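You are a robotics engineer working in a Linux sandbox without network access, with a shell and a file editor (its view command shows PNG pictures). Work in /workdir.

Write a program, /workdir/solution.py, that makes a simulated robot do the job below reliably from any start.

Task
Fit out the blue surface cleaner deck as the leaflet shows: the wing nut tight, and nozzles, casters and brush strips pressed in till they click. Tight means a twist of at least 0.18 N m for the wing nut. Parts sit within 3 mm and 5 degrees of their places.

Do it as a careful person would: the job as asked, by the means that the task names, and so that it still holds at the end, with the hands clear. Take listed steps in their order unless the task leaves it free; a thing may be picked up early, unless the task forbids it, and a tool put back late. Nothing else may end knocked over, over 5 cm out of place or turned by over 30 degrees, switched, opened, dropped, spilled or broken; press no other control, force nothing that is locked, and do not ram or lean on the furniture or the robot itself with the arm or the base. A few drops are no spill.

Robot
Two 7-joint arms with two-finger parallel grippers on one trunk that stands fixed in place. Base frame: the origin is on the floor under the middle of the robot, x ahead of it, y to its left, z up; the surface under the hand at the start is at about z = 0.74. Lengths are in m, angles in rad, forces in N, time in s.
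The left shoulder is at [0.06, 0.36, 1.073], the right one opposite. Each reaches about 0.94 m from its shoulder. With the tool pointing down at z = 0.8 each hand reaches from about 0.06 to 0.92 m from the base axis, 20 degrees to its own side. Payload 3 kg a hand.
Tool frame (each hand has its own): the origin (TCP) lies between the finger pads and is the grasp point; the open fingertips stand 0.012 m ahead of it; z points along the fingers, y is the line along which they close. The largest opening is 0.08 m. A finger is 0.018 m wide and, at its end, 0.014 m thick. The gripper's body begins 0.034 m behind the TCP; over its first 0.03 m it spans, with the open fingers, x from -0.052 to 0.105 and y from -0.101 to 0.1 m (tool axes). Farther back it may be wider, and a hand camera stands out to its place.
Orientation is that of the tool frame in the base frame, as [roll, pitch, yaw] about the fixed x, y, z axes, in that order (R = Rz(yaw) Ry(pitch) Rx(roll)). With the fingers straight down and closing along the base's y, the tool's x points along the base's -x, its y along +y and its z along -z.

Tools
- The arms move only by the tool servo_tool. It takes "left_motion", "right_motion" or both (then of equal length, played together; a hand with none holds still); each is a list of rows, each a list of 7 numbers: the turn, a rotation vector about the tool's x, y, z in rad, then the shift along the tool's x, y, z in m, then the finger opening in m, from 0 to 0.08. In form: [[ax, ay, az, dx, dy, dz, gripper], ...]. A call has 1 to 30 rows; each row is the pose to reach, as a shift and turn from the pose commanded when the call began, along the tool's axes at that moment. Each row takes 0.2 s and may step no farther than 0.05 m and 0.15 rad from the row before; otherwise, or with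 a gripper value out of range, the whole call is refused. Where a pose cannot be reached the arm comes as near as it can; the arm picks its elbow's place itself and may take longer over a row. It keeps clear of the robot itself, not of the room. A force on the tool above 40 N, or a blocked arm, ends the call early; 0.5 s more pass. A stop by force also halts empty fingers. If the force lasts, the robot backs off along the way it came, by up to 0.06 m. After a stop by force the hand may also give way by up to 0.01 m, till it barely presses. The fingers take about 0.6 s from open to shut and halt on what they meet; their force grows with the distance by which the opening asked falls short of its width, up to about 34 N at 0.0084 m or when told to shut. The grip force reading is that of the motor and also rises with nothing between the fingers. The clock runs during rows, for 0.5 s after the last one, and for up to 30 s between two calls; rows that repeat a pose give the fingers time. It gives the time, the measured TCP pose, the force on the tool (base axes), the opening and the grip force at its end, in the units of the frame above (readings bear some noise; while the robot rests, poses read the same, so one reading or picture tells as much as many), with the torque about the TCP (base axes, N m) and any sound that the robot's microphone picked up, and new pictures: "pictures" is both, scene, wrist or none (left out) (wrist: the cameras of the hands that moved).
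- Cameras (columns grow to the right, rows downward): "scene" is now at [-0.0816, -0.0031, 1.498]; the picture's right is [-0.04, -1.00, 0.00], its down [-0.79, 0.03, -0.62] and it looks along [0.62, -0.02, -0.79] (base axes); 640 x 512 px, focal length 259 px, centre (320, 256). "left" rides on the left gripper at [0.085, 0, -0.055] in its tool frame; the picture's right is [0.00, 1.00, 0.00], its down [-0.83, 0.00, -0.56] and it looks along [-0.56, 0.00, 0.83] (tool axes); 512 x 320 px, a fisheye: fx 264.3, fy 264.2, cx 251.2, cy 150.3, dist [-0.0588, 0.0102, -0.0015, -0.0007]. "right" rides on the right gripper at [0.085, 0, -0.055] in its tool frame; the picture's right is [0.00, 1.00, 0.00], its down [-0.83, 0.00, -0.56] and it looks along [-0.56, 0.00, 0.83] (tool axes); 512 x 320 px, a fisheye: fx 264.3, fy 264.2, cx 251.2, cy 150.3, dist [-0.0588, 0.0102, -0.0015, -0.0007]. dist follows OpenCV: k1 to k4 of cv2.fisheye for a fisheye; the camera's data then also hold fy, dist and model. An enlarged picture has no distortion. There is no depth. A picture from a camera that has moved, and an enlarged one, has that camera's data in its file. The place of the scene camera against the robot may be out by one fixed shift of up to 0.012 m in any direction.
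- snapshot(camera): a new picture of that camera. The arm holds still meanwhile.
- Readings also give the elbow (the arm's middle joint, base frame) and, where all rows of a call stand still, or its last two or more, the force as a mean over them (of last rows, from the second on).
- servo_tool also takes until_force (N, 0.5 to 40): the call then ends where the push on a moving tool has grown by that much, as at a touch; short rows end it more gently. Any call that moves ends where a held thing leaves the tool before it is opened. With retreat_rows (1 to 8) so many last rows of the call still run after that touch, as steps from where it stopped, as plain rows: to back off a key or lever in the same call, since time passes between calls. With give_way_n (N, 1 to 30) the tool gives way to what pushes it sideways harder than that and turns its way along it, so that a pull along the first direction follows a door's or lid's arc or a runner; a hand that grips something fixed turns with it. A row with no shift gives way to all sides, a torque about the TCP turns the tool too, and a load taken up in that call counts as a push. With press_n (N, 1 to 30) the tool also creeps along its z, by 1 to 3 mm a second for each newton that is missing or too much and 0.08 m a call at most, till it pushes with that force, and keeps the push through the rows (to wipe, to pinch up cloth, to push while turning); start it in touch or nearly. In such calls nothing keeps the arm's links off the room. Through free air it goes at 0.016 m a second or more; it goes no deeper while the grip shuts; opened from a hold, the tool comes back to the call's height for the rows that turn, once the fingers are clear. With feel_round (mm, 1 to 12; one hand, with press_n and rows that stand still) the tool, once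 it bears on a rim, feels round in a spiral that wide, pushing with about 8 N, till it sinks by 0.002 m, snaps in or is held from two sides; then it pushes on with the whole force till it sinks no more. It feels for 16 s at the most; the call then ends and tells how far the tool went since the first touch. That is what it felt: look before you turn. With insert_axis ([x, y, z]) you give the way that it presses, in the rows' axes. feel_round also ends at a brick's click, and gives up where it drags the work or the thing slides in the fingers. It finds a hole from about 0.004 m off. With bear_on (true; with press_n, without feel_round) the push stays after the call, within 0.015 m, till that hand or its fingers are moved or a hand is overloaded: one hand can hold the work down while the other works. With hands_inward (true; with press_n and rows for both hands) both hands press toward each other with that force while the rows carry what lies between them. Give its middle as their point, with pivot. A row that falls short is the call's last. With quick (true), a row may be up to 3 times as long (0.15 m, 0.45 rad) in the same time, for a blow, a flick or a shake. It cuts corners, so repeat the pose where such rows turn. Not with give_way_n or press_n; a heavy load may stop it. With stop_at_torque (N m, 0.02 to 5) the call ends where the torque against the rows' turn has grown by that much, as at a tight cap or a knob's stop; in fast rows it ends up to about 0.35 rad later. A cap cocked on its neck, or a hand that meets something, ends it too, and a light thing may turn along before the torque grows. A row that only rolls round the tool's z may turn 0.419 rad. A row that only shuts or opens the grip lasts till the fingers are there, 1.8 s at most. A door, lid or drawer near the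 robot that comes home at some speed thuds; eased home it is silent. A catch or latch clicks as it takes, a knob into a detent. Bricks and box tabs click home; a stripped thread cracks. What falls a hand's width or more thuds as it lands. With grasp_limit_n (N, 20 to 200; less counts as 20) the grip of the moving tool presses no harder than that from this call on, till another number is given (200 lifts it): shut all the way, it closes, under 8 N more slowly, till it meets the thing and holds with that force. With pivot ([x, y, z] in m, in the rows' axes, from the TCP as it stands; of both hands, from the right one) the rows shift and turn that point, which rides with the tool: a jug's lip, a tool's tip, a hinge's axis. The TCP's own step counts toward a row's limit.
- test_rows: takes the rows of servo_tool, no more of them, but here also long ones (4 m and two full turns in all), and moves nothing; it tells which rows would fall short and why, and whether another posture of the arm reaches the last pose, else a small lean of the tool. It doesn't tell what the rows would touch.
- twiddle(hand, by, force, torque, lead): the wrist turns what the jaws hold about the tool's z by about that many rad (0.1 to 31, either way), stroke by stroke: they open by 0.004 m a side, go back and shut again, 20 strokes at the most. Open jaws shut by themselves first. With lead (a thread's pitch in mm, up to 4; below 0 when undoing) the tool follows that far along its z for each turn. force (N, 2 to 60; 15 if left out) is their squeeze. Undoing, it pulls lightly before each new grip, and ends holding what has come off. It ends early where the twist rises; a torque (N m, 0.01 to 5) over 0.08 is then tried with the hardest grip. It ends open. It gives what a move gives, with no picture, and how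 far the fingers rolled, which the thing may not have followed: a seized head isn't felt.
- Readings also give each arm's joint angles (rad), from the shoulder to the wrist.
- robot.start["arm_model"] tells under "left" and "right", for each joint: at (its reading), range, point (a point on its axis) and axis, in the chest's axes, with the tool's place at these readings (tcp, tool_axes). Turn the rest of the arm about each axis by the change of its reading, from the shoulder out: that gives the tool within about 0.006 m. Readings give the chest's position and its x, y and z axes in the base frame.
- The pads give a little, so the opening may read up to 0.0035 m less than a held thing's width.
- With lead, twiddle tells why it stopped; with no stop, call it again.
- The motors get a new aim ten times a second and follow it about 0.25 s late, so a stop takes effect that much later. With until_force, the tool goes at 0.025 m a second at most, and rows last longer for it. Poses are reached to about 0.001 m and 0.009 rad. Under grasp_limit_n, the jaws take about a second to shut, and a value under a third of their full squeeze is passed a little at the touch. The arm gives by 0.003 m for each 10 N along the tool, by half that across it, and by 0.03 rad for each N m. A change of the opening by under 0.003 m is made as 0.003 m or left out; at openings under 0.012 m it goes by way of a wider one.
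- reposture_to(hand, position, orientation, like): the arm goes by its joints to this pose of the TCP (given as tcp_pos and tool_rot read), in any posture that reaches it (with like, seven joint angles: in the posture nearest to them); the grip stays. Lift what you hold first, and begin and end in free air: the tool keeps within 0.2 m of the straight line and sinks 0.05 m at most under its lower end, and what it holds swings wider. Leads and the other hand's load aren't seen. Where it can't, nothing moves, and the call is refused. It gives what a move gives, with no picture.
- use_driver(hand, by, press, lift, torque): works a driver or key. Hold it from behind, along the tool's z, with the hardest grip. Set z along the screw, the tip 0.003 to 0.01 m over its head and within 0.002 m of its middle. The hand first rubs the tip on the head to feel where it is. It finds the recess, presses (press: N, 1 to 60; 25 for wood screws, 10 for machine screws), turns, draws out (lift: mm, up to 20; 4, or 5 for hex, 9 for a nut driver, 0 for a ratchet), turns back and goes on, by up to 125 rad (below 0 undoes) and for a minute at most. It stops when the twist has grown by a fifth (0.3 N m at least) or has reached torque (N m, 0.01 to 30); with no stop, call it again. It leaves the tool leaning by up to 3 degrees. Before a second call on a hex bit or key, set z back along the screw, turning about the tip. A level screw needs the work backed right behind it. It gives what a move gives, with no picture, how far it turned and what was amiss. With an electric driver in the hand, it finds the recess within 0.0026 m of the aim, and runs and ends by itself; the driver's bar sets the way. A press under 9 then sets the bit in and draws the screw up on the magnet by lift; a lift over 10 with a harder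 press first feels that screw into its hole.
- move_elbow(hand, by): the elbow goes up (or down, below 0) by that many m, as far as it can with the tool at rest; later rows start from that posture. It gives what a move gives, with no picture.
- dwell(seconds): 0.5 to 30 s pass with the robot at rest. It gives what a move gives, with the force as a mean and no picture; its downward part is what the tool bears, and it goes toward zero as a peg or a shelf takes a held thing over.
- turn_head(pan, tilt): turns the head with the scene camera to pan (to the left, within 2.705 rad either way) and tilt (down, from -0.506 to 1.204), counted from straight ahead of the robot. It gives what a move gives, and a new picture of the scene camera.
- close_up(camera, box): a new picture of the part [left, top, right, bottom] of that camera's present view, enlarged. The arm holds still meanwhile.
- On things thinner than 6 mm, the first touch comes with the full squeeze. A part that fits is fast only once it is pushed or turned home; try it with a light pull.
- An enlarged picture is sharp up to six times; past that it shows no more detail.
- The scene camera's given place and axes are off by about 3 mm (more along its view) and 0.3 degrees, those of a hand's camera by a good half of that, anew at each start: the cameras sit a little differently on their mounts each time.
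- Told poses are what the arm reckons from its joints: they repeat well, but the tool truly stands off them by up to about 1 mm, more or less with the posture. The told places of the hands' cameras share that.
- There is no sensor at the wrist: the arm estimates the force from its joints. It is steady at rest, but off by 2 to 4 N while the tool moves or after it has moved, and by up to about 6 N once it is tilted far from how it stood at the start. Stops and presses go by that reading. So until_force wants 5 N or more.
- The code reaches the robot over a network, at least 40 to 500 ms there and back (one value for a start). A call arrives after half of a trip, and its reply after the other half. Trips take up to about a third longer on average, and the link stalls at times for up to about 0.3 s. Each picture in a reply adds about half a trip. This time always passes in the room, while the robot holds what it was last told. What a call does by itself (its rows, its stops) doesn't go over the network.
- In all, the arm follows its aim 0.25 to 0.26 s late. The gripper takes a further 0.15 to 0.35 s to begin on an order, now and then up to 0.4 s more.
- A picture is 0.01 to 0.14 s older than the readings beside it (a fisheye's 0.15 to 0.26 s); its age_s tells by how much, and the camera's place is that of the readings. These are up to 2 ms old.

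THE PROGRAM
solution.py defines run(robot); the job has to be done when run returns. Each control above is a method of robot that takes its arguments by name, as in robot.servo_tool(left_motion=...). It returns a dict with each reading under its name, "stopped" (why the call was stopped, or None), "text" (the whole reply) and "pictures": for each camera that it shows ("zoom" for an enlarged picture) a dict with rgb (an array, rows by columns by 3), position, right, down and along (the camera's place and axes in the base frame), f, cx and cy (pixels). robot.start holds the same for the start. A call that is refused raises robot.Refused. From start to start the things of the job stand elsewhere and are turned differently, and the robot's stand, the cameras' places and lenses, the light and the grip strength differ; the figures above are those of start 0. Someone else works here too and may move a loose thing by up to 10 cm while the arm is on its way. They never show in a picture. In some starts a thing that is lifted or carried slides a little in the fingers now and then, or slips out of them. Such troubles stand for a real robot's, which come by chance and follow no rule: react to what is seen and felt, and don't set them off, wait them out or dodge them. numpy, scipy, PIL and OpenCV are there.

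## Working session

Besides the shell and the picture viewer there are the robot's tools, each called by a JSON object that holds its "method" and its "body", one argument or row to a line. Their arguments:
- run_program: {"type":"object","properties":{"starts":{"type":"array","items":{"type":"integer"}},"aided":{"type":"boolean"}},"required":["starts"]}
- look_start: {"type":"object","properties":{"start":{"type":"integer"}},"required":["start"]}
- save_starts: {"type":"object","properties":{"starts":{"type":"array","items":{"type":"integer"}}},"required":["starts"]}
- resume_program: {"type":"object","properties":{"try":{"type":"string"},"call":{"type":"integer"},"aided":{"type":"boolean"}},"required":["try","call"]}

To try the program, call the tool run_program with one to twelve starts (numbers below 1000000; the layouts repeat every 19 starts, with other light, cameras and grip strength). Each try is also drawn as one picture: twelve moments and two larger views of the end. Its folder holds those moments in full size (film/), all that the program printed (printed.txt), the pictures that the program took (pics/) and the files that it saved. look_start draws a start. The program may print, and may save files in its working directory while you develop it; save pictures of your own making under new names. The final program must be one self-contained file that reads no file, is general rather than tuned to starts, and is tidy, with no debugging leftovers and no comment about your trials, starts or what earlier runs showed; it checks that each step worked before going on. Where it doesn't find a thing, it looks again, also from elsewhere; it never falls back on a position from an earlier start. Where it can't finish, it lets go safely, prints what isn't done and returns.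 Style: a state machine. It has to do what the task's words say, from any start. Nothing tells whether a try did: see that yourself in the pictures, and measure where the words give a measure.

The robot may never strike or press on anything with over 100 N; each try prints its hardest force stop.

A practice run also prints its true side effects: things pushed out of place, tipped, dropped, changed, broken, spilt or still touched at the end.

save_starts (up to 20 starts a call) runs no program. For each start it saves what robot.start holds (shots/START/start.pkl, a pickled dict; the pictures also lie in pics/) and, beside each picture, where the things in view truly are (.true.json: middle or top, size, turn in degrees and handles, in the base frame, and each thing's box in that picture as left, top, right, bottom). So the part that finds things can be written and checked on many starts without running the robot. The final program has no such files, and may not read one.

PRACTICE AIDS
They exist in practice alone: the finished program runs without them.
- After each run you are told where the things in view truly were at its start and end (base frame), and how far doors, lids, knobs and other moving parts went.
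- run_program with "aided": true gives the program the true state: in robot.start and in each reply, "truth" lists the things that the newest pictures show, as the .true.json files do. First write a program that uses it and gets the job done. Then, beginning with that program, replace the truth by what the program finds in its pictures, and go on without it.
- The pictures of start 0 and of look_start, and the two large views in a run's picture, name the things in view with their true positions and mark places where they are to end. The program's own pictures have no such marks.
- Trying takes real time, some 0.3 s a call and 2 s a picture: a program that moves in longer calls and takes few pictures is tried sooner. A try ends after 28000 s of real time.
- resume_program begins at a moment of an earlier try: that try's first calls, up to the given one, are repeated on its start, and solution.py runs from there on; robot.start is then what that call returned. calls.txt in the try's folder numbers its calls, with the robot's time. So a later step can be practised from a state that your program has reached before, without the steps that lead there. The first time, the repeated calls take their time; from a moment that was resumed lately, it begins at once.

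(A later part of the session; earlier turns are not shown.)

```bash
cd /workdir; ls runs | tail -8; tail -5 /tmp/mem2.txt; tail -20 runs/061_start507/printed.txt; ls runs/061_start507; dmesg 2>/dev/null | tail -5; cat lg.sh ll.sh; wc -l dev/p*.py
```

```text
060_start503
060_start504
060_start505
061_start501
061_start505
061_start506
061_start507
061_start508
09:18:11 1037 693/21.9 17/0.5 16/0.3 
09:18:56 1038 693/22.4 17/0.5 15/0.3 
09:19:41 1037 693/22.7 17/0.5 16/0.3 
09:20:26 349 17/0.5 15/0.3 11/1.8 
09:21:11 429 17/0.5 16/0.3 3/0.0 
calls.txt
film
film.png
log.txt
pics
printed.txt
s0000_prepare.pkl
s0004_find_deck.pkl
solution.py
v0010.jpg
v0010.pkl
v0011.jpg
v0011.pkl
v0012.jpg
v0012.pkl
#!/bin/bash
# lg.sh RUN [from-call] [to-call] : brief log
awk -v a=${2:-0} -v b=${3:-99999} '$1>=a && $1<=b' /workdir/runs/$1*/log.txt | grep -E "== (pick|hand_over|seat|lay_down|make_room|search|lift_deck|uncover|lower_deck|check_deck|tighten|give_up)|##|Error" | cut -c1-150 | sed 's/  */ /g'
#!/bin/bash
awk -v a=${2:-0} -v b=${3:-99999} '$1>=a && $1<=b' /workdir/runs/$1*/log.txt | sed "s/[a-z]* joints allow.*]//" | cut -c1-5,12-190 | sed 's/  */ /g'
   245 dev/p1_geom.py
   157 dev/p2_shapes.py
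   187 dev/p3_fit.py
   269 dev/p3_more.py
   116 dev/p4_arm.py
   159 dev/p5_rig.py
   193 dev/p6_room.py
   305 dev/p7_plan.py
   464 dev/p8_bench.py
   690 dev/p9_job.py
  2785 total
```

```bash
cd /workdir; cat runs/061_start508/printed.txt | cut -c1-200 | tail -50
```

```text
bearing fitted
bar fitted
pick: the nut is not where it was
nut fitted
nozzle fitted
nozzle fitted
caster fitted
caster fitted
caster fitted
seat: the caster does not show in its place
seat: the caster has slipped out of the right hand
seat: the caster has slid in the fingers
lay_down: the right hand did not get where it was sent
seat: the caster has slid in the fingers
seat: the caster has slid in the fingers
seat: the caster has slid in the fingers
lay_down: the caster has slipped out of the right hand
pick: the fingers did not get hold of the caster
lay_down: the caster has slipped out of the right hand
not done: caster, strip, strip, strip, strip
```

```bash
cd /workdir; tail -12 runs/061_start507/log.txt | cut -c1-220; tail -3 runs/061_start507/calls.txt | cut -c1-200; head -30 /tmp/mem2.txt; ls -la --time-style=full-iso runs/061_start507 | head -20
```

```text
  13    28        repos r  dt 7.5 [0.5453, -0.443, 1.0801] F [-1.8, 0.1, 0.8] Tz -0.05 w 0.08 j7 -1.169 
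  14    29        repos r  dt 2.5 [0.5302, -0.0046, 1.0671] F [-2.0, -1.4, 1.4] Tz -0.01 w 0.08 j7 -1.41 
  15    31        servo r  dt 2.0 [0.5315, -0.0048, 1.0668] F [-2.5, -1.6, 1.0] Tz 0.06 w 0.08 j7 -1.414 
  15    31    aim [0. 0. 0.] right
  19    38    +  block [ 0.594 -0.275  0.751] yaw 90 z [-0.  0.  1.]
  22    53    +  strip [0.528 0.167 0.758] yaw 92 z [-0.  0.  1.]
  24    73    +  caster [ 0.418 -0.302  0.752] yaw -136 z [-0.  1. -0.]
  25    77    +  caster [ 0.505 -0.363  0.752] yaw 88 z [-0.  1. -0.]
  28    91    +  bearing [ 0.622 -0.449  0.744] yaw 0 z [ 0. -0.  1.]
  29    96    +  nut [ 0.737 -0.12   0.747] yaw -76 z [-0. -1. -0.]
  31   101    +  bar [ 0.579 -0.396  0.749] yaw 0 z [-0. -0.  1.]
  32   103    +  nozzle [ 0.398 -0.211  0.751] yaw 169 z [-1. -0. -0.]
31 58.2 s close_up
32 59.9 s close_up
33 60.8 s close_up
08:26:06 379 18/0.4 14/0.3 3/0.0 
08:26:51 364 18/0.4 14/0.3 3/0.0 
08:27:36 854 127/37.1 114/37.9 109/41.5 
08:28:21 2339 532/30.4 520/33.2 444/28.3 
08:29:10 3901 962/29.4 826/27.6 811/27.2 
08:38:24 3257 830/15.1 813/15.3 672/15.2 
08:39:10 3162 847/16.8 825/16.5 690/15.7 
08:39:55 2988 847/17.8 690/16.4 628/17.4 
08:40:40 2995 848/18.4 690/15.7 628/18.2 
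08:41:25 2993 848/18.7 690/15.4 629/18.3 
08:42:10 2992 848/18.3 692/16.6 629/17.5 
08:42:55 2992 848/19.5 692/18.1 629/17.0 
08:43:40 2997 849/20.4 692/17.8 629/16.5 
08:44:25 2996 849/21.5 692/17.1 629/16.0 
08:45:10 2995 849/20.9 692/16.4 629/15.5 
08:45:55 2993 849/20.1 692/15.7 629/14.9 
08:46:40 2996 849/19.3 692/15.4 629/14.3 
08:47:25 2997 849/18.6 692/15.3 629/14.3 
08:48:10 2998 849/19.4 692/15.1 629/14.0 
08:48:55 3002 849/18.9 692/16.1 629/13.6 
08:49:40 3002 849/18.3 692/15.9 629/14.5 
08:50:25 3000 849/18.8 692/15.8 629/14.2 
08:51:10 2998 849/18.4 692/15.4 629/13.9 
08:51:55 2998 849/18.4 692/15.4 629/13.9 
08:52:40 3000 849/18.7 692/15.3 629/13.7 
08:53:25 2999 849/18.6 692/15.2 629/13.7 
08:54:10 3001 849/18.9 692/15.2 629/13.7 
08:54:55 2999 849/18.9 692/14.9 629/13.9 
08:55:40 3001 849/19.0 692/15.0 629/13.8 
08:56:25 3001 849/19.7 692/14.9 629/13.9 
total 2900
drwxr-xr-x   4 agent agent    4096 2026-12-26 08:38:32.144271430 +0000 .
drwxr-xr-x 140 agent agent    4096 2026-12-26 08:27:49.408244320 +0000 ..
-rw-r--r--   1 agent agent     635 1970-01-01 00:00:00.000000000 +0000 calls.txt
drwxr-xr-x   2 agent agent    4096 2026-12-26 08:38:32.028271425 +0000 film
-rw-r--r--   1 agent agent 1201360 1970-01-01 00:00:00.000000000 +0000 film.png
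-rw-r--r--   1 agent agent    1768 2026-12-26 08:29:03.052247426 +0000 log.txt
drwxr-xr-x   2 agent agent    4096 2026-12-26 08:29:04.380835010 +0000 pics
-rw-r--r--   1 agent agent       0 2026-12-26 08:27:18.174654535 +0000 printed.txt
-rw-r--r--   1 agent agent    7778 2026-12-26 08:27:20.402603299 +0000 s0000_prepare.pkl
-rw-r--r--   1 agent agent    7237 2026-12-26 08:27:29.181384408 +0000 s0004_find_deck.pkl
-rw-r--r--   1 agent agent  154691 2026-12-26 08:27:17.814760848 +0000 solution.py
-rw-r--r--   1 agent agent  101647 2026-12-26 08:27:45.485505929 +0000 v0010.jpg
-rw-r--r--   1 agent agent  429709 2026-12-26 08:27:45.497604798 +0000 v0010.pkl
-rw-r--r--   1 agent agent   95578 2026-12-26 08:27:45.500305790 +0000 v0011.jpg
-rw-r--r--   1 agent agent  420054 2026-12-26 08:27:45.512244156 +0000 v0011.pkl
-rw-r--r--   1 agent agent   97022 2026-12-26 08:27:45.515063810 +0000 v0012.jpg
-rw-r--r--   1 agent agent  413908 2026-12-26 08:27:45.527034859 +0000 v0012.pkl
```

```bash
cd /workdir; cat dev/p9_job.py
```

```text
# ---------------------------------------------------------------- the job

PITCH, NUT_TRAVEL = 1 * MM, 6.8 * MM
DECK_LIFT = 0.045
MOST_SETBACKS, MOST_LIFTS = 14, 5


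class Step:
    """One part to fit: its seat and its mate in the frame of the thing that takes it.

    It fits again after a turn by period; entry is the height over the seat at which it meets its mate.
    """

    def __init__(self, kind, host, seat, period, entry, mate, mate_pose):
        self.kind, self.host, self.seat, self.period = kind, host, seat, period
        self.entry, self.mate, self.mate_pose = entry * MM, mate, mate_pose
        self.clicks, self.thing = kind in ("nozzle", "caster", "strip"), None


def leaflet_steps(deck):
    """The steps in the leaflet's order; of like parts, those that sit far from the robot come first."""
    far_first = lambda turns, point: sorted(turns, key=lambda pose: -carry(deck @ pose, point)[0])
    steps = [Step(kind, "deck", shift(z=height * MM), period, 89 - height, "spindle", np.eye(4))
             for kind, height, period in (("bearing", 52, 15), ("bar", 61, 180), ("nut", 77, 15))]
    for end in (shift(0.092), shift(-0.092)):
        steps.append(Step("nozzle", "bar", raised(end, 0.018), 15, 13, "bar end", end))
    for lug in far_first(LUGS, X):
        socket = shift(*carry(lug, X * SOCKET_RADIUS * MM))
        steps.append(Step("caster", "deck", raised(socket, SOCKET_TOP * MM), 360, 18, "socket", socket))
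    for quarter in far_first(symmetric_turns(90), X):
        steps.append(Step("strip", "deck", raised(quarter, 0.069), 360, 11, "groove", np.eye(4)))
    return steps


class Job:
    """The state machine.  Each state is a method that does its work, checks it and returns the next state."""

    def __init__(self, robot):
        self.rig = Rig(robot)
        self.bench = Bench(self.rig)
        self.pilot = Pilot(self.rig, self.bench)
        self.steps, self.step, self.setbacks = [], None, 0
        self.thing, self.visit, self.handover, self.aside = None, None, None, False
        self.sought, self.viewpoints, self.hints_left = None, [], 0
        self.lay, self.clicks, self.deck_astray, self.lifts_left = None, 0, False, MOST_LIFTS

    def run(self, state=None):
        state = state or self.prepare
        while state:
            try:
                state = state()
            except (Setback, ValueError, self.rig.robot.Refused) as trouble:
                print(f"{state.__name__}: {trouble}")
                self.setbacks += 1
                state = self.recover
            if self.setbacks > MOST_SETBACKS and state not in (self.tick_off, self.next_step, self.finish, None):
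                state = self.give_up

    # ------------------------------------------------------------ helpers

    @property
    def hand(self):
        """The hand that holds a part."""
        return next((hand for hand in self.rig.loads if hand != self.bench.holder), None)

    def host(self, step):
        return self.bench.deck if step.host == "deck" else next(s.thing for s in self.steps if s.kind == step.host)

    @property
    def seat_pose(self):
        return self.host(self.step).pose @ self.step.seat

    def planner(self, thing, room=None, held=False):
        step = self.step
        seats = [self.seat_pose @ spin for spin in symmetric_turns(step.period)]
        return Planner(self.pilot, room or self.bench.room(thing), thing.kind, seats, step.entry + 0.018, held)

    def plan_search(self, kind=None, first=()):
        """Lists what to look at, and from where: these first, then all the bench, then under the deck.

        With no eye given, a point is looked at from all sides, for a part of that kind that lies anyhow.
        """
        deck = self.bench.middle
        self.sought, self.viewpoints, self.hints_left = kind, list(first), 4
        for ahead, aside in ((-0.13, -0.3), (0.17, -0.3), (-0.12, 0.12), (0.05, 0.36), (0.12, 0.05), (0.03, -0.42)):
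            point = deck + [ahead, aside, 0]
            self.viewpoints.append((point, point + 0.42 * Z))
        for angle in np.array([180, -90, 90, -20, 20]) * DEG:
            out, up = (0.34, 0.14) if abs(angle) > 1 else (0.25, 0.27)
            self.viewpoints.append((deck + 0.12 * heading(angle), deck + out * heading(angle) + up * Z))
        self.viewpoints += [(deck + aside * Y, None) for aside in (0, -0.3, 0.3) if kind]

    def miss(self, thing, plainly=False):
        """Drops what is known of a part, and plans to look for it from where it was last."""
        point = thing.centre * [1, 1, 0] + (TABLE + 0.02) * Z
        first = [(point, None), (point, point + 0.31 * Z)]
        self.bench.forget(thing)
        self.plan_search(thing.kind, first[::-1] if plainly else first)

    def look_on(self):
        bench = self.bench
        bench.hints = [hint for hint in bench.hints if all(norm(hint - thing.cloud()).min() > 0.02 for thing in bench.loose())]
        point, eye = self.viewpoints[0]
        if eye is None:
            return self.hunt(self.sought, self.viewpoints.pop(0)[0])
        low = eye[2] < TABLE + 0.28
        if low and bench.hints and self.hints_left:
            self.hints_left -= 1
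            point = bench.hints.pop(0)
            eye = point + 0.3 * Z + 0.1 * unit((point - bench.middle) * [1, 1, 0])
        else:
            self.viewpoints.pop(0)
        hand = self.pilot.aim(point, eye)
        if hand:
            bench.notice(hand)
            if low and not bench.every("bearing"):
                bench.peer(hand, point, "bearing")

    def views_round(self, point, radius, height, *but):
        views = []
        for aside in (0.12 * Y, -0.12 * X, -0.12 * Y):
            hand = self.pilot.aim(point, point + aside + height * Z)
            views += [self.bench.view(hand, point, radius, *but)] if hand else []
        return views

    def hunt(self, kind, point):
        """Looks round that point for a part that may lie anyhow: first widely, then closely."""
        fit = self.bench.stray(kind, self.views_round(point, 0.2, 0.3))
        if fit and fit.merit > 0.15:
            point = carry(fit.pose, SHAPES[kind].centre)
            closer = self.bench.stray(kind, self.views_round(point, SHAPES[kind].radius + 0.025, 0.27))
            fit = closer if closer and closer.merit > fit.merit - 0.15 else fit
            if fit.merit > 0.85 * close_looks(kind).least:
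                self.bench.add(kind, fit.pose)

    def candidates(self):
        """The parts that would do for the step; one that has fallen on the deck goes first."""
        fallen = self.bench.fallen(self.step.kind)
        return fallen if fallen and self.setbacks < MOST_SETBACKS / 2 else self.bench.loose(self.step.kind)

    def is_home(self, thing):
        """Whether a part that was lost from sight sits in its place, and has clicked if it should."""
        anchor = thing.shape.centre * (thing.kind == "strip")
        return (norm(carry(thing.pose, anchor) - carry(self.seat_pose, anchor)) < 2.5 * MM and thing.pose[2, 2] > 0.997
                and thing.kind != "nut" and (self.rig.clicks > self.clicks or not self.step.clicks))

    def is_trapped(self, thing, wholly):
        """Whether the deck in its cradle leaves no easy way to a part, or if wholly, no way at all."""
        if self.bench.overhang(thing.cloud()) < -0.04:
            return False
        planner = self.planner(thing, self.bench.bare_room())
        return not (planner.picks(thing.pose) or wholly and planner.tight_picks(thing.pose))

    @property
    def may_lift(self):
        return self.lifts_left > 0 and not self.bench.fallen()

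    def best_of(self, things, find):
        """Plans the easiest pick of any of these things; tells whether there is one."""
        options = [(pick, thing) for thing in things for pick in find(self.planner(thing), thing.pose)]
        if options:
            self.visit, self.thing = min(options, key=lambda option: option[0].cost)
        return bool(options)

    def approach(self, thing, visit):
        """Hovers over a loose part, and checks that it is still there."""
        self.pilot.travel(visit.hand, visit.hover, visit.joints)
        if self.rig.opening[visit.hand] < OPEN and self.bench.room().hand_room(visit.hover, OPEN) > 0:
            self.rig.stay(visit.hand, opening=OPEN)
        if not self.bench.confirm(visit.hand, thing):
            self.miss(thing)
            self.pilot.failed.append((visit.hand, visit.hover))
            raise Setback(f"the {thing.kind} is not where it was")

    def take(self, hand, thing, grip):
        """Shuts the fingers, and checks by their width that they hold the thing."""
        self.rig.stay(hand, opening=0)
        if not -5 * MM < self.rig.width(hand) - grip.width < 3 * MM:
            return False
        self.bench.forget(thing)
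        grip = grip.moved_to(inverse(thing.pose) @ self.rig.tool(hand))
        self.rig.loads[hand] = Load(thing, grip.leaning(0) if grip.lean else grip, self.rig.width(hand))
        return True

    def grasp(self, thing, visit, tool):
        """From the visit's hover, takes the thing with the tool at that pose."""
        rig, hand = self.rig, visit.hand
        self.pilot.failed.append((hand, visit.hover))
        rig.glide(hand, backed(tool, 0.05), backed(tool, 0.022), opening=visit.opening, rest=3)
        blocked = rig.glide(hand, tool, until_force=10) > 2.5 * MM
        if blocked:
            out = visit.opening / 2 + np.array([2, 7, 12]) * MM
            self.bench.snags += list(carry(rig.tool(hand), cuboid((-7 * MM, 0, 7 * MM), (*out, *-out), (0.012,))))
        if blocked or not self.take(hand, thing, visit.grip):
            self.let_go(hand, visit.opening, HOVER)
            if thing.kind in PARTS:
                self.miss(thing, plainly=self.setbacks % 2 == 0)
            raise Setback(f"the fingers did not get hold of the {thing.kind}")
        self.pilot.failed.pop()

    def let_go(self, hand, opening, back=0.045):
        """Opens the fingers and draws the hand back along them."""
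        rig = self.rig
        if hand in rig.loads:
            pose, thing = rig.load_pose(hand), rig.loads.pop(hand).thing
            if all(load.thing is not thing for load in rig.loads.values()):
                thing.pose = pose
                self.bench.things.append(thing)
        rig.stay(hand, opening=opening)
        rig.glide(hand, backed(rig.tool(hand), 0.015), backed(rig.tool(hand), back), step=0.02)

    def take_deck(self, hands):
        """Takes the deck by its spindle, with the first of these hands that can, and lifts it.

        If the nut is on, that is the handle, and it has to be tightened anew afterwards.
        """
        deck = self.bench.deck
        handle = next((thing for thing in self.bench.assembly if thing.kind == "nut"), deck)
        planner = self.planner(handle)
        visits = [visit for visit in planner.picks(handle.pose) or planner.tight_picks(handle.pose)
                  if tilt_of(inverse(deck.pose) @ visit.tool) < 14 * DEG and visit.grip.width < 0.02]
        if not visits:
            raise Setback("no hand gets at the spindle")
        visit = min(visits, key=lambda visit: visit.cost + 3 * hands.index(visit.hand))
        self.pilot.travel(visit.hand, visit.hover, visit.joints)
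        self.deck_astray = True
        self.grasp(deck, visit, visit.tool)
        self.steps[2].thing = None
        self.rig.glide(visit.hand, raised(self.rig.tool(visit.hand), DECK_LIFT), step=0.006, until_force=35)
        return visit.hand

    def sight_deck(self, hand):
        """Looks with the other hand whether the deck has turned between the pads."""
        bench, load, pose, other = self.bench, self.rig.loads[hand], self.rig.load_pose(hand), OTHER[hand]
        bench.move_deck(pose)
        if self.pilot.aim(bench.deck.centre, bench.deck.centre + [0, 0.27 * self.rig.arms[other].side, 0.22]):
            bench.follow_deck([bench.view(other, bench.deck.centre, 0.22)])
            self.pilot.park(other)
        yaw = yaw_of(inverse(pose) @ bench.deck.pose)
        if abs(yaw) > DEG:
            load.grip = load.grip.moved_to(turn(Z, -yaw) @ load.grip.pose)

    def strip_view(self, hand, *but):
        """A view of a strip in the hand, from the fingers to its end on the camera's side."""
        end = carry(self.rig.load_pose(hand), strip_end(self.rig.loads[hand].grip))
        return self.bench.view(hand, 0.6 * end + 0.4 * self.rig.tool(hand)[:3, 3], 0.065, *but)

    def measure_load(self, hand, eyes=None):
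        """Finds how the part sits between the pads; tells how far it has slid."""
        load, tool, before = self.rig.loads[hand], self.rig.tool(hand), self.rig.load_pose(hand)
        shape, looks, curved = load.thing.shape, close_looks(load.thing.kind), load.thing.kind == "strip"
        views = [self.strip_view(hand) if curved and eye == hand else
                 self.bench.view(eye, carry(before, shape.centre), min(shape.radius, 0.09) + 0.012) for eye in eyes or [hand]]
        fit = (looks.curve_in_grip if curved else looks.in_grip)(views, tool, inverse(load.grip.pose))
        if fit.score < (0.5 if curved and not eyes else 0.25):
            self.aside = True
            raise Setback(f"the {load.thing.kind} does not show as it should in the {hand} hand")
        pose = righted(load.thing.kind, fit.pose, views)
        load.grip = load.grip.moved_to(inverse(pose) @ tool)
        distance, angle = gap_between(before @ shift(*shape.centre), pose @ shift(*shape.centre))
        return distance > 4 * MM or angle > 8 * DEG

    def sight_seat(self, hand, seat):
        """The seat as it shows from the hand that hovers over it."""
        step, host = self.step, self.host(self.step)
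        mate, shape = host.pose @ step.mate_pose, SHAPES[step.mate]
        if step.kind == "strip":
            fit = Fit(shape, mate, [self.strip_view(hand, host)], [0.002, 0.002, 0.02, 3 * MM, 3 * MM, 0.3 * MM], (3, 2, 1, 0.7))
            change = fit.pose @ inverse(mate) @ seat
            return shift(*change[:2, 3], seat[2, 3]) @ turn(Z, yaw_of(change)) if fit.score > 0.2 else seat
        point = carry(seat, SHAPES[step.kind].centre * [1, 1, 0])
        view = self.bench.view(hand, point + 0.012 * Z, 0.04, host)
        fit = Fit(shape, mate, [view], [0.002, 0.002, 0.005, 3 * MM, 3 * MM, 0.3 * MM], (4, 2, 1, 0.7))
        if fit.score < 0.35 or sum(match.shown for match in fit.matches) < 60:
            return seat
        change = shift(*(carry(fit.pose @ inverse(mate), point) - point) * [1, 1, 0])
        if step.kind == "bearing":
            host.pose = self.bench.cradle.pose = change @ host.pose
        return change @ seat

    def height_over(self, hand, seat):
        centre = SHAPES[self.step.kind].centre
        return (carry(self.rig.load_pose(hand), centre) - carry(seat, centre))[2]

    def press(self, hand, force, **options):
        down = self.rig.tool(hand)[:3, :3].T @ -Z
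        self.rig.stay(hand, 6, press_n=force, insert_axis=down.tolist(), **options)
< truncated lines 290-406 >
...self.may_lift and self.is_trapped(self.thing, wholly=True):
                return self.lift_deck
        self.visit, self.aside = None, False
        for thing in self.candidates():
            planner = self.planner(thing)
            pick, limit = planner.best_pick(planner.picks(thing.pose), limit)
            if pick:
                self.thing, self.visit = thing, pick
        return self.pick if self.visit else self.make_room

    def make_room(self):
        """No part of the kind can go to its seat from where it lies: one of them, or what hems it in, is moved."""
        things, self.aside = self.candidates(), True
        if not things:
            return self.give_up
        if self.best_of(things, Planner.picks):
            return self.pick
        near = [(other, thing) for thing in things for other in self.bench.loose()
                if other is not thing and norm(other.cloud() - thing.centre).min() < 0.11]
        in_the_way = [other for other, thing in near if self.planner(thing, self.bench.room(thing, other)).picks(thing.pose)]
        if self.best_of(in_the_way, Planner.picks):
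            return self.pick
        for self.thing in things if self.may_lift and self.setbacks > 1 + len(self.bench.assembly) else ():
            if self.is_trapped(self.thing, wholly=False):
                return self.lift_deck
        ways = [(Planner.tight_picks, self.pick), (Planner.drags, self.drag)]
        for find, state in ways[::-1] if self.setbacks % 3 == 2 else ways:
            if self.best_of(things, find):
                return state
        if self.best_of([other for other, _ in near], Planner.picks):
            return self.pick
        self.pilot.failed, self.bench.snags = [], []
        self.miss(things[0])
        raise Setback(f"no hand gets at the {self.step.kind}")

    def drag(self):
        """Draws a part that no grip gets at into the open."""
        rig, thing, drag, hand = self.rig, self.thing, self.visit, self.visit.hand
        before = thing.centre
        self.approach(thing, drag)
        if norm(thing.centre - before) > 5 * MM:
            raise Setback(f"the {thing.kind} lies otherwise than it seemed")
        rig.stay(hand, opening=0)
        rig.glide(hand, raised(drag.tool, 0.012))
        rig.glide(hand, raised(drag.tool, -5 * MM), step=0.002, until_force=6)
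        rig.play(hand, [shift(*share * drag.way) @ rig.tool(hand) for share in np.linspace(0, 1, 16)], press_n=6)
        self.let_go(hand, 0, HOVER)
        self.miss(thing, plainly=True)
        self.setbacks += 1
        return self.choose

    def lift_deck(self):
        """Holds the deck aside, away from a part that lies under it."""
        rig, bench = self.rig, self.bench
        self.lifts_left -= 1
        hand = self.take_deck(sorted(HANDS, key=lambda hand: rig.arms[hand].side * (self.thing.centre - bench.middle)[1]))
        side = np.sign((bench.middle - self.thing.centre)[1] + 0.03 * rig.arms[hand].side)
        rig.glide(hand, shift(y=0.24 * side) @ rig.tool(hand), step=0.008)
        return self.uncover

    def uncover(self):
        """While the deck is held aside, moves a part out from under its place."""
        self.bench.move_deck(self.rig.load_pose(self.bench.holder))
        under, self.aside = [thing for thing in self.bench.loose() if self.is_trapped(thing, wholly=False)], True
        return self.pick if self.best_of(under, Planner.picks) or self.best_of(under, Planner.tight_picks) else self.lower_deck

    def lower_deck(self):
        """Sets the deck back in its cradle, and feels round where it comes down on the cradle's cheeks."""
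        rig, bench = self.rig, self.bench
        hand = bench.holder or self.take_deck(HANDS)
        self.pilot.park(OTHER[hand])
        rig.glide(hand, raised(bench.cradle.pose @ rig.loads[hand].grip.pose, DECK_LIFT), step=0.008)
        self.sight_deck(hand)
        home = bench.cradle.pose @ rig.loads[hand].grip.pose
        rig.glide(hand, raised(home, DECK_LIFT), step=0.008)
        for size in (1.5, 2.5, 3.5, 4.5):
            if rig.glide(hand, raised(home, -MM), step=0.002, until_force=10) < 2.5 * MM:
                break
            level = raised(home, rig.tool(hand)[2, 3] - home[2, 3] - 1.5 * MM)
            rig.play(hand, [shift(*size * MM * reach * heading(12 * reach)) @ level @ turn(Z, size * reach * np.sin(31 * reach) / 200)
                            for reach in np.linspace(0.1, 1, 28)] + [level] * 2)
        bench.move_deck(rig.load_pose(hand))
        self.let_go(hand, 0.03, HOVER)
        return self.check_deck

    def check_deck(self):
        """Looks whether the deck sits in its cradle."""
        bench = self.bench
        if not bench.follow_deck(self.views_round(bench.deck.centre, 0.26, 0.34, bench.deck)):
            raise Setback("the deck does not show where it was let go")
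        if not bench.cradled():
            self.setbacks += 1
            return self.lower_deck
        self.deck_astray = False
        bench.move_deck(bench.cradle.pose)
        return self.next_step

    def pick(self):
        rig, bench, thing, visit, hand = self.rig, self.bench, self.thing, self.visit, self.visit.hand
        self.approach(thing, visit)
        tool, room = thing.pose @ visit.grip.pose, bench.room(thing)
        distance, angle = gap_between(tool, visit.tool)
        tool = frame((turn(Z, yaw_of(tool @ inverse(visit.tool))) @ visit.tool)[:3, :3], [*tool[:2, 3], visit.tool[2, 3]])
        if distance > 0.012 or angle > 12 * DEG or room.hand_room(tool, visit.opening, visit.grip.width) < -1.2 * MM:
            if self.setbacks > 1:
                self.pilot.failed.append((hand, visit.hover))
            raise Setback(f"the {thing.kind} lies otherwise than it seemed")
        self.grasp(thing, visit, tool)
        self.lay, tool = thing.pose, rig.tool(hand)
        roofed = not bench.holder and bench.overhang(thing.cloud()) > -2 * MM
        up = 0.002 if roofed or room.hand_room(raised(tool, 0.024), rig.width(hand)) < 0 else 0.024
        rig.glide(hand, raised(tool, up), raised(backed(tool, HOVER - up), up), step=0.015)
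        return self.lay_down if self.aside else self.route

    def route(self):
        """Decides what the hand that holds the part does with it."""
        load = self.rig.loads[self.hand]
        onward = self.planner(load.thing, held=True).onward(self.hand, load.grip)
        if isinstance(onward, Handover):
            self.handover = onward
            return self.hand_over
        self.visit = onward
        return self.seat if onward else self.lay_down

    def hand_over(self):
        rig, giver, taker = self.rig, self.handover.giver, self.handover.taker
        load = rig.loads[giver.hand]
        self.pilot.travel(giver.hand, giver.tool, giver.joints)
        if rig.opening[taker.hand] < OPEN:
            rig.stay(taker.hand, opening=OPEN)
        self.pilot.travel(taker.hand, taker.hover, taker.joints)
        if self.measure_load(giver.hand, HANDS) or Planner.between_hands(load.grip, taker.grip) < -3 * MM:
            self.pilot.park(taker.hand)
            raise Setback(f"the {load.thing.kind} has slid in the fingers")
        shape, before = close_looks(load.thing.kind).shape, rig.load_pose(giver.hand)
        view = self.bench.view(taker.hand, carry(before, shape.centre), shape.radius + 0.012)
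        load.thing.pose = Fit(shape, before, [view], [0.02] * 3 + [1.5 * MM] * 3, (3, 1.5, 0.7)).pose
        tool = load.thing.pose @ taker.grip.pose
        rig.glide(taker.hand, backed(tool, 0.03), opening=taker.opening, rest=3)
        if rig.glide(taker.hand, tool, until_force=10) > 2.5 * MM or not self.take(taker.hand, load.thing, taker.grip):
            self.let_go(taker.hand, taker.opening, 0.08)
            self.pilot.park(taker.hand)
            raise Setback(f"the {taker.hand} hand did not get hold of the {load.thing.kind}")
        self.let_go(giver.hand, giver.opening, 0.08)
        self.pilot.park(giver.hand)
        self.measure_load(taker.hand)
        return self.route

    def lay_down(self):
        """Puts the load on a free spot of the bench, if it can one from which it can be fitted."""
        rig, hand = self.rig, self.hand
        load = rig.loads[hand]
        now, later = self.planner(load.thing, held=True), self.planner(load.thing)
        spots, upright = self.bench.free_spots(hand, self.lay[:3, 3]), DOWN @ inverse(load.grip.pose)
        visits = list(itertools.islice(now.layings(hand, load.grip, (self.lay, upright), spots, 2), 12))
        visit = visits[0] if visits else now.setting(hand, load.grip, self.lay, 0.05)
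        if not visit:
            raise Setback(f"there is no room to lay the {load.thing.kind} down")
        if load.thing.kind == self.step.kind:
            every_way = itertools.islice(now.layings(hand, load.grip, (self.lay,), spots, 12), 300)
            visit = later.useful(every_way, directly=True) or later.useful(visits, directly=False) or visit
        self.pilot.travel(hand, visit.hover, visit.joints)
        rig.glide(hand, raised(visit.tool, 0.015))
        rig.glide(hand, raised(visit.tool, -0.001), step=0.003, until_force=6)
        self.let_go(hand, visit.opening, HOVER)
        self.miss(load.thing, plainly=True)
        self.setbacks += 1
        return self.choose

    def seat(self):
        rig, visit, hand = self.rig, self.visit, self.hand
        thing = self.thing
        self.pilot.travel(hand, visit.hover, visit.joints)
        if self.measure_load(hand):
            raise Setback(f"the {thing.kind} has slid in the fingers")
        seat = self.sight_seat(hand, visit.part)
        if not self.insert(hand, seat):
            rig.glide(hand, raised(rig.tool(hand), self.step.entry + 0.015 - self.height_over(hand, seat)), until_force=15)
            raise Setback(f"the {thing.kind} did not go home")
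        if thing.kind == "nut":
            seat = raised(seat, self.height_over(hand, seat))
        self.let_go(hand, visit.opening)
        thing.pose, thing.fitted = seat, True
        if not self.sits(hand, thing):
            self.miss(thing)
            raise Setback(f"the {thing.kind} does not show in its place")
        return self.tighten if thing.kind == "nut" else self.tick_off

    def tick_off(self):
        self.step.thing, self.thing.fitted = self.thing, True
        print(f"{self.step.kind} fitted")
        return self.next_step

    def tighten(self):
        """Turns the wing nut down in half turns until the twist rises, and tries that twist once more."""
        rig, nut = self.rig, self.thing
        planner, options = self.planner(nut), []
        for hand, half in itertools.product(HANDS, symmetric_turns(180)):
            grip = half @ shift(z=0.0162) @ DOWN
            found = planner.posture(hand, [backed(nut.pose @ grip, HOVER), nut.pose @ grip])
            if found:
                moves = np.abs(found[1] - rig.joints(hand)).max()
                options.append((found[0] + 0.2 * moves + 3 * (rig.arms[hand].roll_room(found[1]) < 1.6), hand, grip, found[1]))
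        if not options:
            return self.give_up
        _, hand, grip, joints = min(options, key=lambda option: option[0])
        self.pilot.travel(hand, backed(nut.pose @ grip, HOVER), joints)
        rig.stay(hand, opening=0.052)
        view = self.bench.view(hand, nut.centre, 0.035, nut)
        fits = [Fit(nut.shape, nut.pose @ turn(Z, k * np.pi / 6), [view], [0.005, 0.005, 0.2, 2 * MM, 2 * MM, 0.5 * MM],
                    (4, 2, 1, 0.6)) for k in range(-3, 3)]
        nut.pose = max(fits, key=lambda fit: fit.score).pose
        nut.pose = shift(*nut.pose[:3, 3]) @ turn(Z, yaw_of(nut.pose))
        rig.glide(hand, backed(nut.pose @ grip, 0.025))
        if rig.glide(hand, nut.pose @ grip, until_force=10) > 2.5 * MM:
            self.let_go(hand, 0.052)
            raise Setback("the fingers do not get round the wing nut")
        middle = nut.pose[:3, 3]
        for _ in range(24):
            astray = (middle - rig.tool(hand)[:3, 3]) * [1, 1, 0]
            if norm(astray) > MM:
                rig.glide(hand, shift(*astray) @ rig.tool(hand))
            tight = self.stroke(hand, np.clip(rig.arms[hand].roll_room(rig.joints(hand)) - 0.8, 0.3, 4.4), 0.41, 0.5)
            if tight:
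                rig.stay(hand, opening=0.022)
                tight = self.stroke(hand, 0.6, 0.08, 0.4)
            nut.pose = rig.tool(hand) @ inverse(grip)
            if tight:
                break
            rig.play(hand, [rig.tool(hand) @ turn(Z, -k * np.pi / 8) for k in range(9)], 0.052)
        self.let_go(hand, 0.052)
        nut.pose = shift(*nut.pose[:2, 3], TABLE + self.step.seat[2, 3]) @ turn(Z, yaw_of(nut.pose))
        if not (tight and self.sits(hand, nut)):
            raise Setback("the wing nut is not down and tight")
        self.sits(hand, self.steps[1].thing)
        return self.tick_off

    def recover(self):
        """Takes stock after a setback."""
        rig, bench = self.rig, self.bench
        for hand in rig.emptied():
            pose, thing = rig.load_pose(hand), rig.loads.pop(hand).thing
            if thing is bench.deck:
                bench.move_deck(pose)
                bench.things.append(thing)
            elif all(load.thing is not thing for load in rig.loads.values()):
                thing.pose = pose
                self.miss(thing)
        if not self.step:
            return self.survey if self.steps else self.find_deck
        if self.hand:
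            return self.lay_down if self.aside or self.setbacks % 4 == 0 else self.route
        if self.deck_astray and not bench.holder:
            return self.check_deck
        return self.choose

    def give_up(self):
        """Puts down what the hands still hold: in good order if it can, or else on what lies below."""
        rig = self.rig
        for hand in list(rig.loads)[::-1]:
            for orderly in (True, False):
                try:
                    if hand in rig.emptied():
                        del rig.loads[hand]
                    elif hand in rig.loads and orderly:
                        self.lower_deck() if hand == self.bench.holder else self.lay_down()
                    elif hand in rig.loads:
                        rig.glide(hand, raised(rig.tool(hand), TABLE - rig.tool(hand)[2, 3]), step=0.004, until_force=8)
                        self.let_go(hand, rig.width(hand) + 0.012, HOVER)
                except (Setback, rig.robot.Refused) as trouble:
                    print(trouble)
        return self.finish

    def finish(self):
        missing = [step.kind for step in self.steps if not step.thing] if self.steps else list(PARTS)
        print("not done: " + ", ".join(missing) if missing else "all parts are fitted")
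        try:
            for hand in HANDS:
                self.pilot.park(hand)
        except (Setback, self.rig.robot.Refused) as trouble:
            print(trouble)


def run(robot):
    Job(robot).run()
```

```bash
cd /workdir; sed -n 286,408p dev/p9_job.py
```

```text
    def press(self, hand, force, **options):
        down = self.rig.tool(hand)[:3, :3].T @ -Z
        self.rig.stay(hand, 6, press_n=force, insert_axis=down.tolist(), **options)

    def lead_in(self, hand, seat):
        """Puts a strip into the groove with one end first, draws that end up to its rib, and brings the rest down."""
        grip = self.rig.loads[hand].grip
        centre, end, side = seat[:3, 3], carry(seat, strip_end(grip) * [1, 1, 0]), np.sign(strip_end(grip)[1])
        poses = [turn_about(centre, side * along / STRIP_RADIUS * Z) @ turn_about(end, side * lean * DEG * unit(centre - end))
                 @ seat @ grip.pose for along, lean in ((-3, 5.5), (0.6, 5.5), (0.8, 0))]
        self.rig.glide(hand, raised(poses[0], 0.015), step=0.01, rest=2)
        self.rig.glide(hand, *(raised(pose, 3.5 * MM) for pose in poses), step=0.002, until_force=15)

    def insert(self, hand, seat):
        """Lowers the part onto its mate and presses it home; tells whether it got there."""
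        rig, step, grip, clicks = self.rig, self.step, self.rig.loads[hand].grip, self.rig.clicks
        low = {"nut": NUT_TRAVEL + 2 * MM, "nozzle": 6 * MM, "strip": 6 * MM}.get(step.kind, 5 * MM)
        if step.kind == "strip":
            self.lead_in(hand, seat)
        else:
            rig.glide(hand, raised(seat, step.entry + 4 * MM) @ grip.pose, step=0.01, rest=2)
        for _ in range(3):
            height = self.height_over(hand, seat)
            rig.glide(hand, raised(rig.tool(hand), -height - 2 * MM), step=0.003, until_force=7)
            if self.height_over(hand, seat) > low:
                self.press(hand, 9)
            if self.height_over(hand, seat) < low or step.kind == "strip":
                break
            self.press(hand, 10, feel_round=4)
        if self.height_over(hand, seat) > low:
            return False
        for force in (14, 19, 24, 30) if step.clicks else (8,):
            self.press(hand, force)
            if rig.clicks > clicks:
                return self.height_over(hand, seat) < low
        return not step.clicks

    def sits(self, hand, thing):
        """Whether a close look shows a fitted part in its place."""
        view = self.bench.view(hand, thing.centre, min(thing.shape.radius, 0.1) + 0.015, thing)
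        if thing.kind == "strip":
            return LOOKS["strip"].paint_share(thing.pose, view)[0] > 0.5
        fit = Fit(thing.shape, thing.pose, [view], [0.02, 0.02, 0.1, MM, MM, 3 * MM], (4, 2, 1))
        if fit.score < 0.3 or gap_between(fit.pose, thing.pose)[0] > 3.5 * MM or righted(thing.kind, fit.pose, [view])[2, 2] < 0:
            return False
        if thing.kind in ("bar", "nut"):
            thing.pose = thing.pose @ turn(Z, yaw_of(inverse(thing.pose) @ fit.pose))
        return True

    def stroke(self, hand, angle, pace, torque):
        """Takes the nut and turns it on; tells whether the twist grew by that torque."""
        tool, count = self.rig.tool(hand), int(angle / pace) + 1
        poses = [tool @ turn(Z, a) @ shift(z=PITCH * a / (2 * np.pi)) for a in np.linspace(0, angle, count + 1)]
        stopped = self.rig.play(hand, poses + poses[-1:], 0, stop_at_torque=torque)["stopped"]
        if not 10 * MM < self.rig.width(hand) < 22 * MM or (stopped and "torque" not in stopped):
            self.let_go(hand, 0.052)
            raise Setback("the fingers do not hold the wing nut by its hub")
        return bool(stopped)

    # ------------------------------------------------------------ states

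    def prepare(self):
        for hand in HANDS:
            self.rig.calibrate(hand)
        return self.find_deck

    def find_deck(self):
        for hand in HANDS:
            self.pilot.park(hand)
        for pan, tilt in ((0, 0.87), (0.4, 0.8), (-0.4, 0.8), (0, 0.6)):
            if not self.bench.deck:
                self.bench.find_deck(pan, tilt)
        if not self.bench.deck:
            return self.give_up
        hand = self.pilot.aim(self.bench.middle, self.bench.middle + 0.42 * Z - 0.02 * self.setbacks * X)
        if not hand:
            return self.give_up
        self.bench.measure_deck(hand)
        self.steps = leaflet_steps(self.bench.deck.pose)
        self.bench.notice(hand)
        self.plan_search()
        return self.survey

    def survey(self):
        """Looks over the bench until all parts are found."""
        if not (self.bench.lacks(*PARTS, "block") and self.viewpoints):
            return self.next_step
        self.look_on()
        return self.survey

    def next_step(self):
        self.step = next((step for step in self.steps if not step.thing), None)
        self.pilot.failed, self.bench.snags, self.viewpoints = [], [], []
        self.setbacks, self.clicks = 0, self.rig.clicks
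        if not self.step:
            return self.finish
        if not self.bench.loose(self.step.kind):
            self.plan_search(self.step.kind)
        return self.choose

    def search(self):
        """Looks on until the part that is sought shows."""
        self.look_on()
        return self.search if self.viewpoints and self.bench.lacks(self.sought) else self.choose

    def choose(self):
        """Picks the part, the hand and the grip that get it to its seat most easily."""
        bench, limit = self.bench, 12
        if self.viewpoints and bench.lacks(self.sought):
            return self.search
        if bench.holder:
            return self.uncover
        for self.thing in bench.assembly:
            if self.thing.kind == self.step.kind == "nut":
                return self.tighten
        for self.thing in bench.loose():
            if self.thing.kind == self.step.kind and self.is_home(self.thing):
                self.thing.pose = shift(*self.seat_pose[:3, 3]) @ turn(Z, yaw_of(self.thing.pose))
                return self.tick_off
            if self.may_lift and self.is_trapped(self.thing, wholly=True):
                return self.lift_deck
        self.visit, self.aside = None, False
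```

```bash
cd /workdir; ./lg.sh 061_start508 | head -60
```

```text
 52 729 == pick bearing left tilt 0 cost 0.3 at [0.326, -0.218, 0.753] spot [0.0, 0.0, 5.0] w 32 
 60 744 == seat bearing left tilt 1 cost 0.0 at [0.465, -0.018, 0.805] spot [0.0, 0.0, 5.0] w 32 
 73 778 ## bearing fitted
 73 778 == pick bar right tilt 0 cost 0.0 at [0.577, -0.396, 0.754] spot [0.0, 0.0, 8.0] w 26 
 84 798 == seat bar right tilt 0 cost 0.0 at [0.465, -0.02, 0.815] spot [0.0, 0.0, 8.0] w 26 
 96 830 ## bar fitted
 96 832 == pick nut right tilt 29 cost 1.8 at [0.421, -0.381, 0.756] spot [0.0, 0.0, 16.0] w 40 
 102 845 ## pick: the nut is not where it was
 102 845 == search
 120 916 == pick nut right tilt 1 cost 0.4 at [0.522, -0.395, 0.754] spot [0.0, 0.0, 16.0] w 40 
 129 938 == hand_over cost 1.8 spot [0.0, 0.0, 8.0] w 15
 149 988 == seat nut left tilt 1 cost 0.0 at [0.464, -0.021, 0.832] spot [0.0, 0.0, 8.0] w 15 
 158 1010 == tighten
 194 1128 ## nut fitted
 194 1130 == pick nozzle left tilt 15 cost 0.6 at [0.279, -0.206, 0.755] spot [0.0, 0.0, -7.0] w 9 
 206 1152 == hand_over cost 1.7 spot [0.0, 0.0, 7.0] w 21
 225 1205 == seat nozzle right tilt 1 cost 0.0 at [0.468, -0.111, 0.834] spot [0.0, 0.0, 7.0] w 21 
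 237 1248 ## nozzle fitted
 237 1251 == make_room
 237 1252 == pick nozzle right tilt 0 cost 1.6 at [0.273, 0.058, 0.753] spot [0.0, 0.0, 1.0] w 28 aside
 248 1273 == lay_down
 255 1309 == search
 261 1320 == pick nozzle right tilt 15 cost 0.1 at [0.74, -0.262, 0.755] spot [0.0, 0.0, -7.0] w 9 
 269 1338 == hand_over cost 1.7 spot [0.0, 0.0, 7.0] w 21
 287 1380 == seat nozzle left tilt 2 cost 0.0 at [0.466, 0.073, 0.834] spot [0.0, 0.0, 7.0] w 21 
 303 1436 ## nozzle fitted
 303 1440 == pick caster right tilt 14 cost 0.1 at [0.686, -0.344, 0.755] spot [0.0, 0.0, -10.0] w 10 
 316 1462 == hand_over cost 1.8 spot [0.0, 0.0, 27.0] w 23
 336 1513 == seat caster left tilt 1 cost 0.0 at [0.583, -0.135, 0.833] spot [0.0, 0.0, 27.0] w 23 
 350 1548 ## caster fitted
 350 1551 == pick caster left tilt 13 cost 0.5 at [0.349, -0.288, 0.755] spot [0.0, 0.0, -10.0] w 10 
 359 1566 == hand_over cost 1.8 spot [0.0, 0.0, 27.0] w 23
 379 1619 == seat caster right tilt 1 cost 0.0 at [0.58, 0.099, 0.833] spot [0.0, 0.0, 27.0] w 23 
 392 1649 ## caster fitted
 392 1652 == pick caster right tilt 13 cost 1.0 at [0.415, -0.456, 0.755] spot [0.0, 0.0, -10.0] w 10 
 402 1670 == hand_over cost 1.8 spot [0.0, 0.0, 27.0] w 23
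 422 1716 == seat caster left tilt 0 cost 0.0 at [0.35, -0.138, 0.834] spot [0.0, 0.0, 27.0] w 23 
 437 1751 ## caster fitted
 437 1753 == make_room
 437 1753 == pick caster right tilt 31 cost 2.0 at [0.629, -0.247, 0.756] spot [5.0, 0.0, 29.0] w 36 aside
 448 1771 == lay_down
 455 1798 == search
 461 1811 == pick caster left tilt 12 cost 5.5 at [0.284, -0.242, 0.755] spot [0.0, 0.0, -10.0] w 10 
 472 1829 == hand_over cost 1.8 spot [0.0, 0.0, 27.0] w 23
 492 1876 == seat caster right tilt 1 cost 0.0 at [0.346, 0.096, 0.833] spot [0.0, 0.0, 27.0] w 23 
 506 1910 ## seat: the caster does not show in its place
 506 1910 == search
 525 2016 == pick caster right tilt 31 cost 1.2 at [0.348, 0.09, 0.832] spot [0.0, 0.0, 27.0] w 23 
 537 2051 == seat caster right tilt 1 cost 0.0 at [0.347, 0.095, 0.833] spot [0.0, 0.0, 27.0] w 23 
 539 2065 ## seat: the caster has slipped out of the right hand
 539 2065 == search
 556 2170 == pick caster right tilt 8 cost 0.8 at [0.574, 0.155, 0.856] spot [5.0, 0.0, 29.0] w 36 
 568 2217 == seat caster right tilt 3 cost 0.7 at [0.347, 0.091, 0.835] spot [5.0, 0.0, 29.0] w 36 
 573 2242 ## seat: the caster has slid in the fingers
 573 2242 == lay_down
 574 2253 ## lay_down: the right hand did not get where it was sent
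 574 2253 == seat caster right tilt 11 cost 1.0 at [0.347, 0.091, 0.837] spot [5.0, 0.0, 29.0] w 36 
 576 2261 ## seat: the caster has slid in the fingers
 576 2261 == seat caster right tilt 19 cost 1.6 at [0.351, 0.091, 0.839] spot [5.0, 0.0, 29.0] w 36 
 579 2277 ## seat: the caster has slid in the fingers
```

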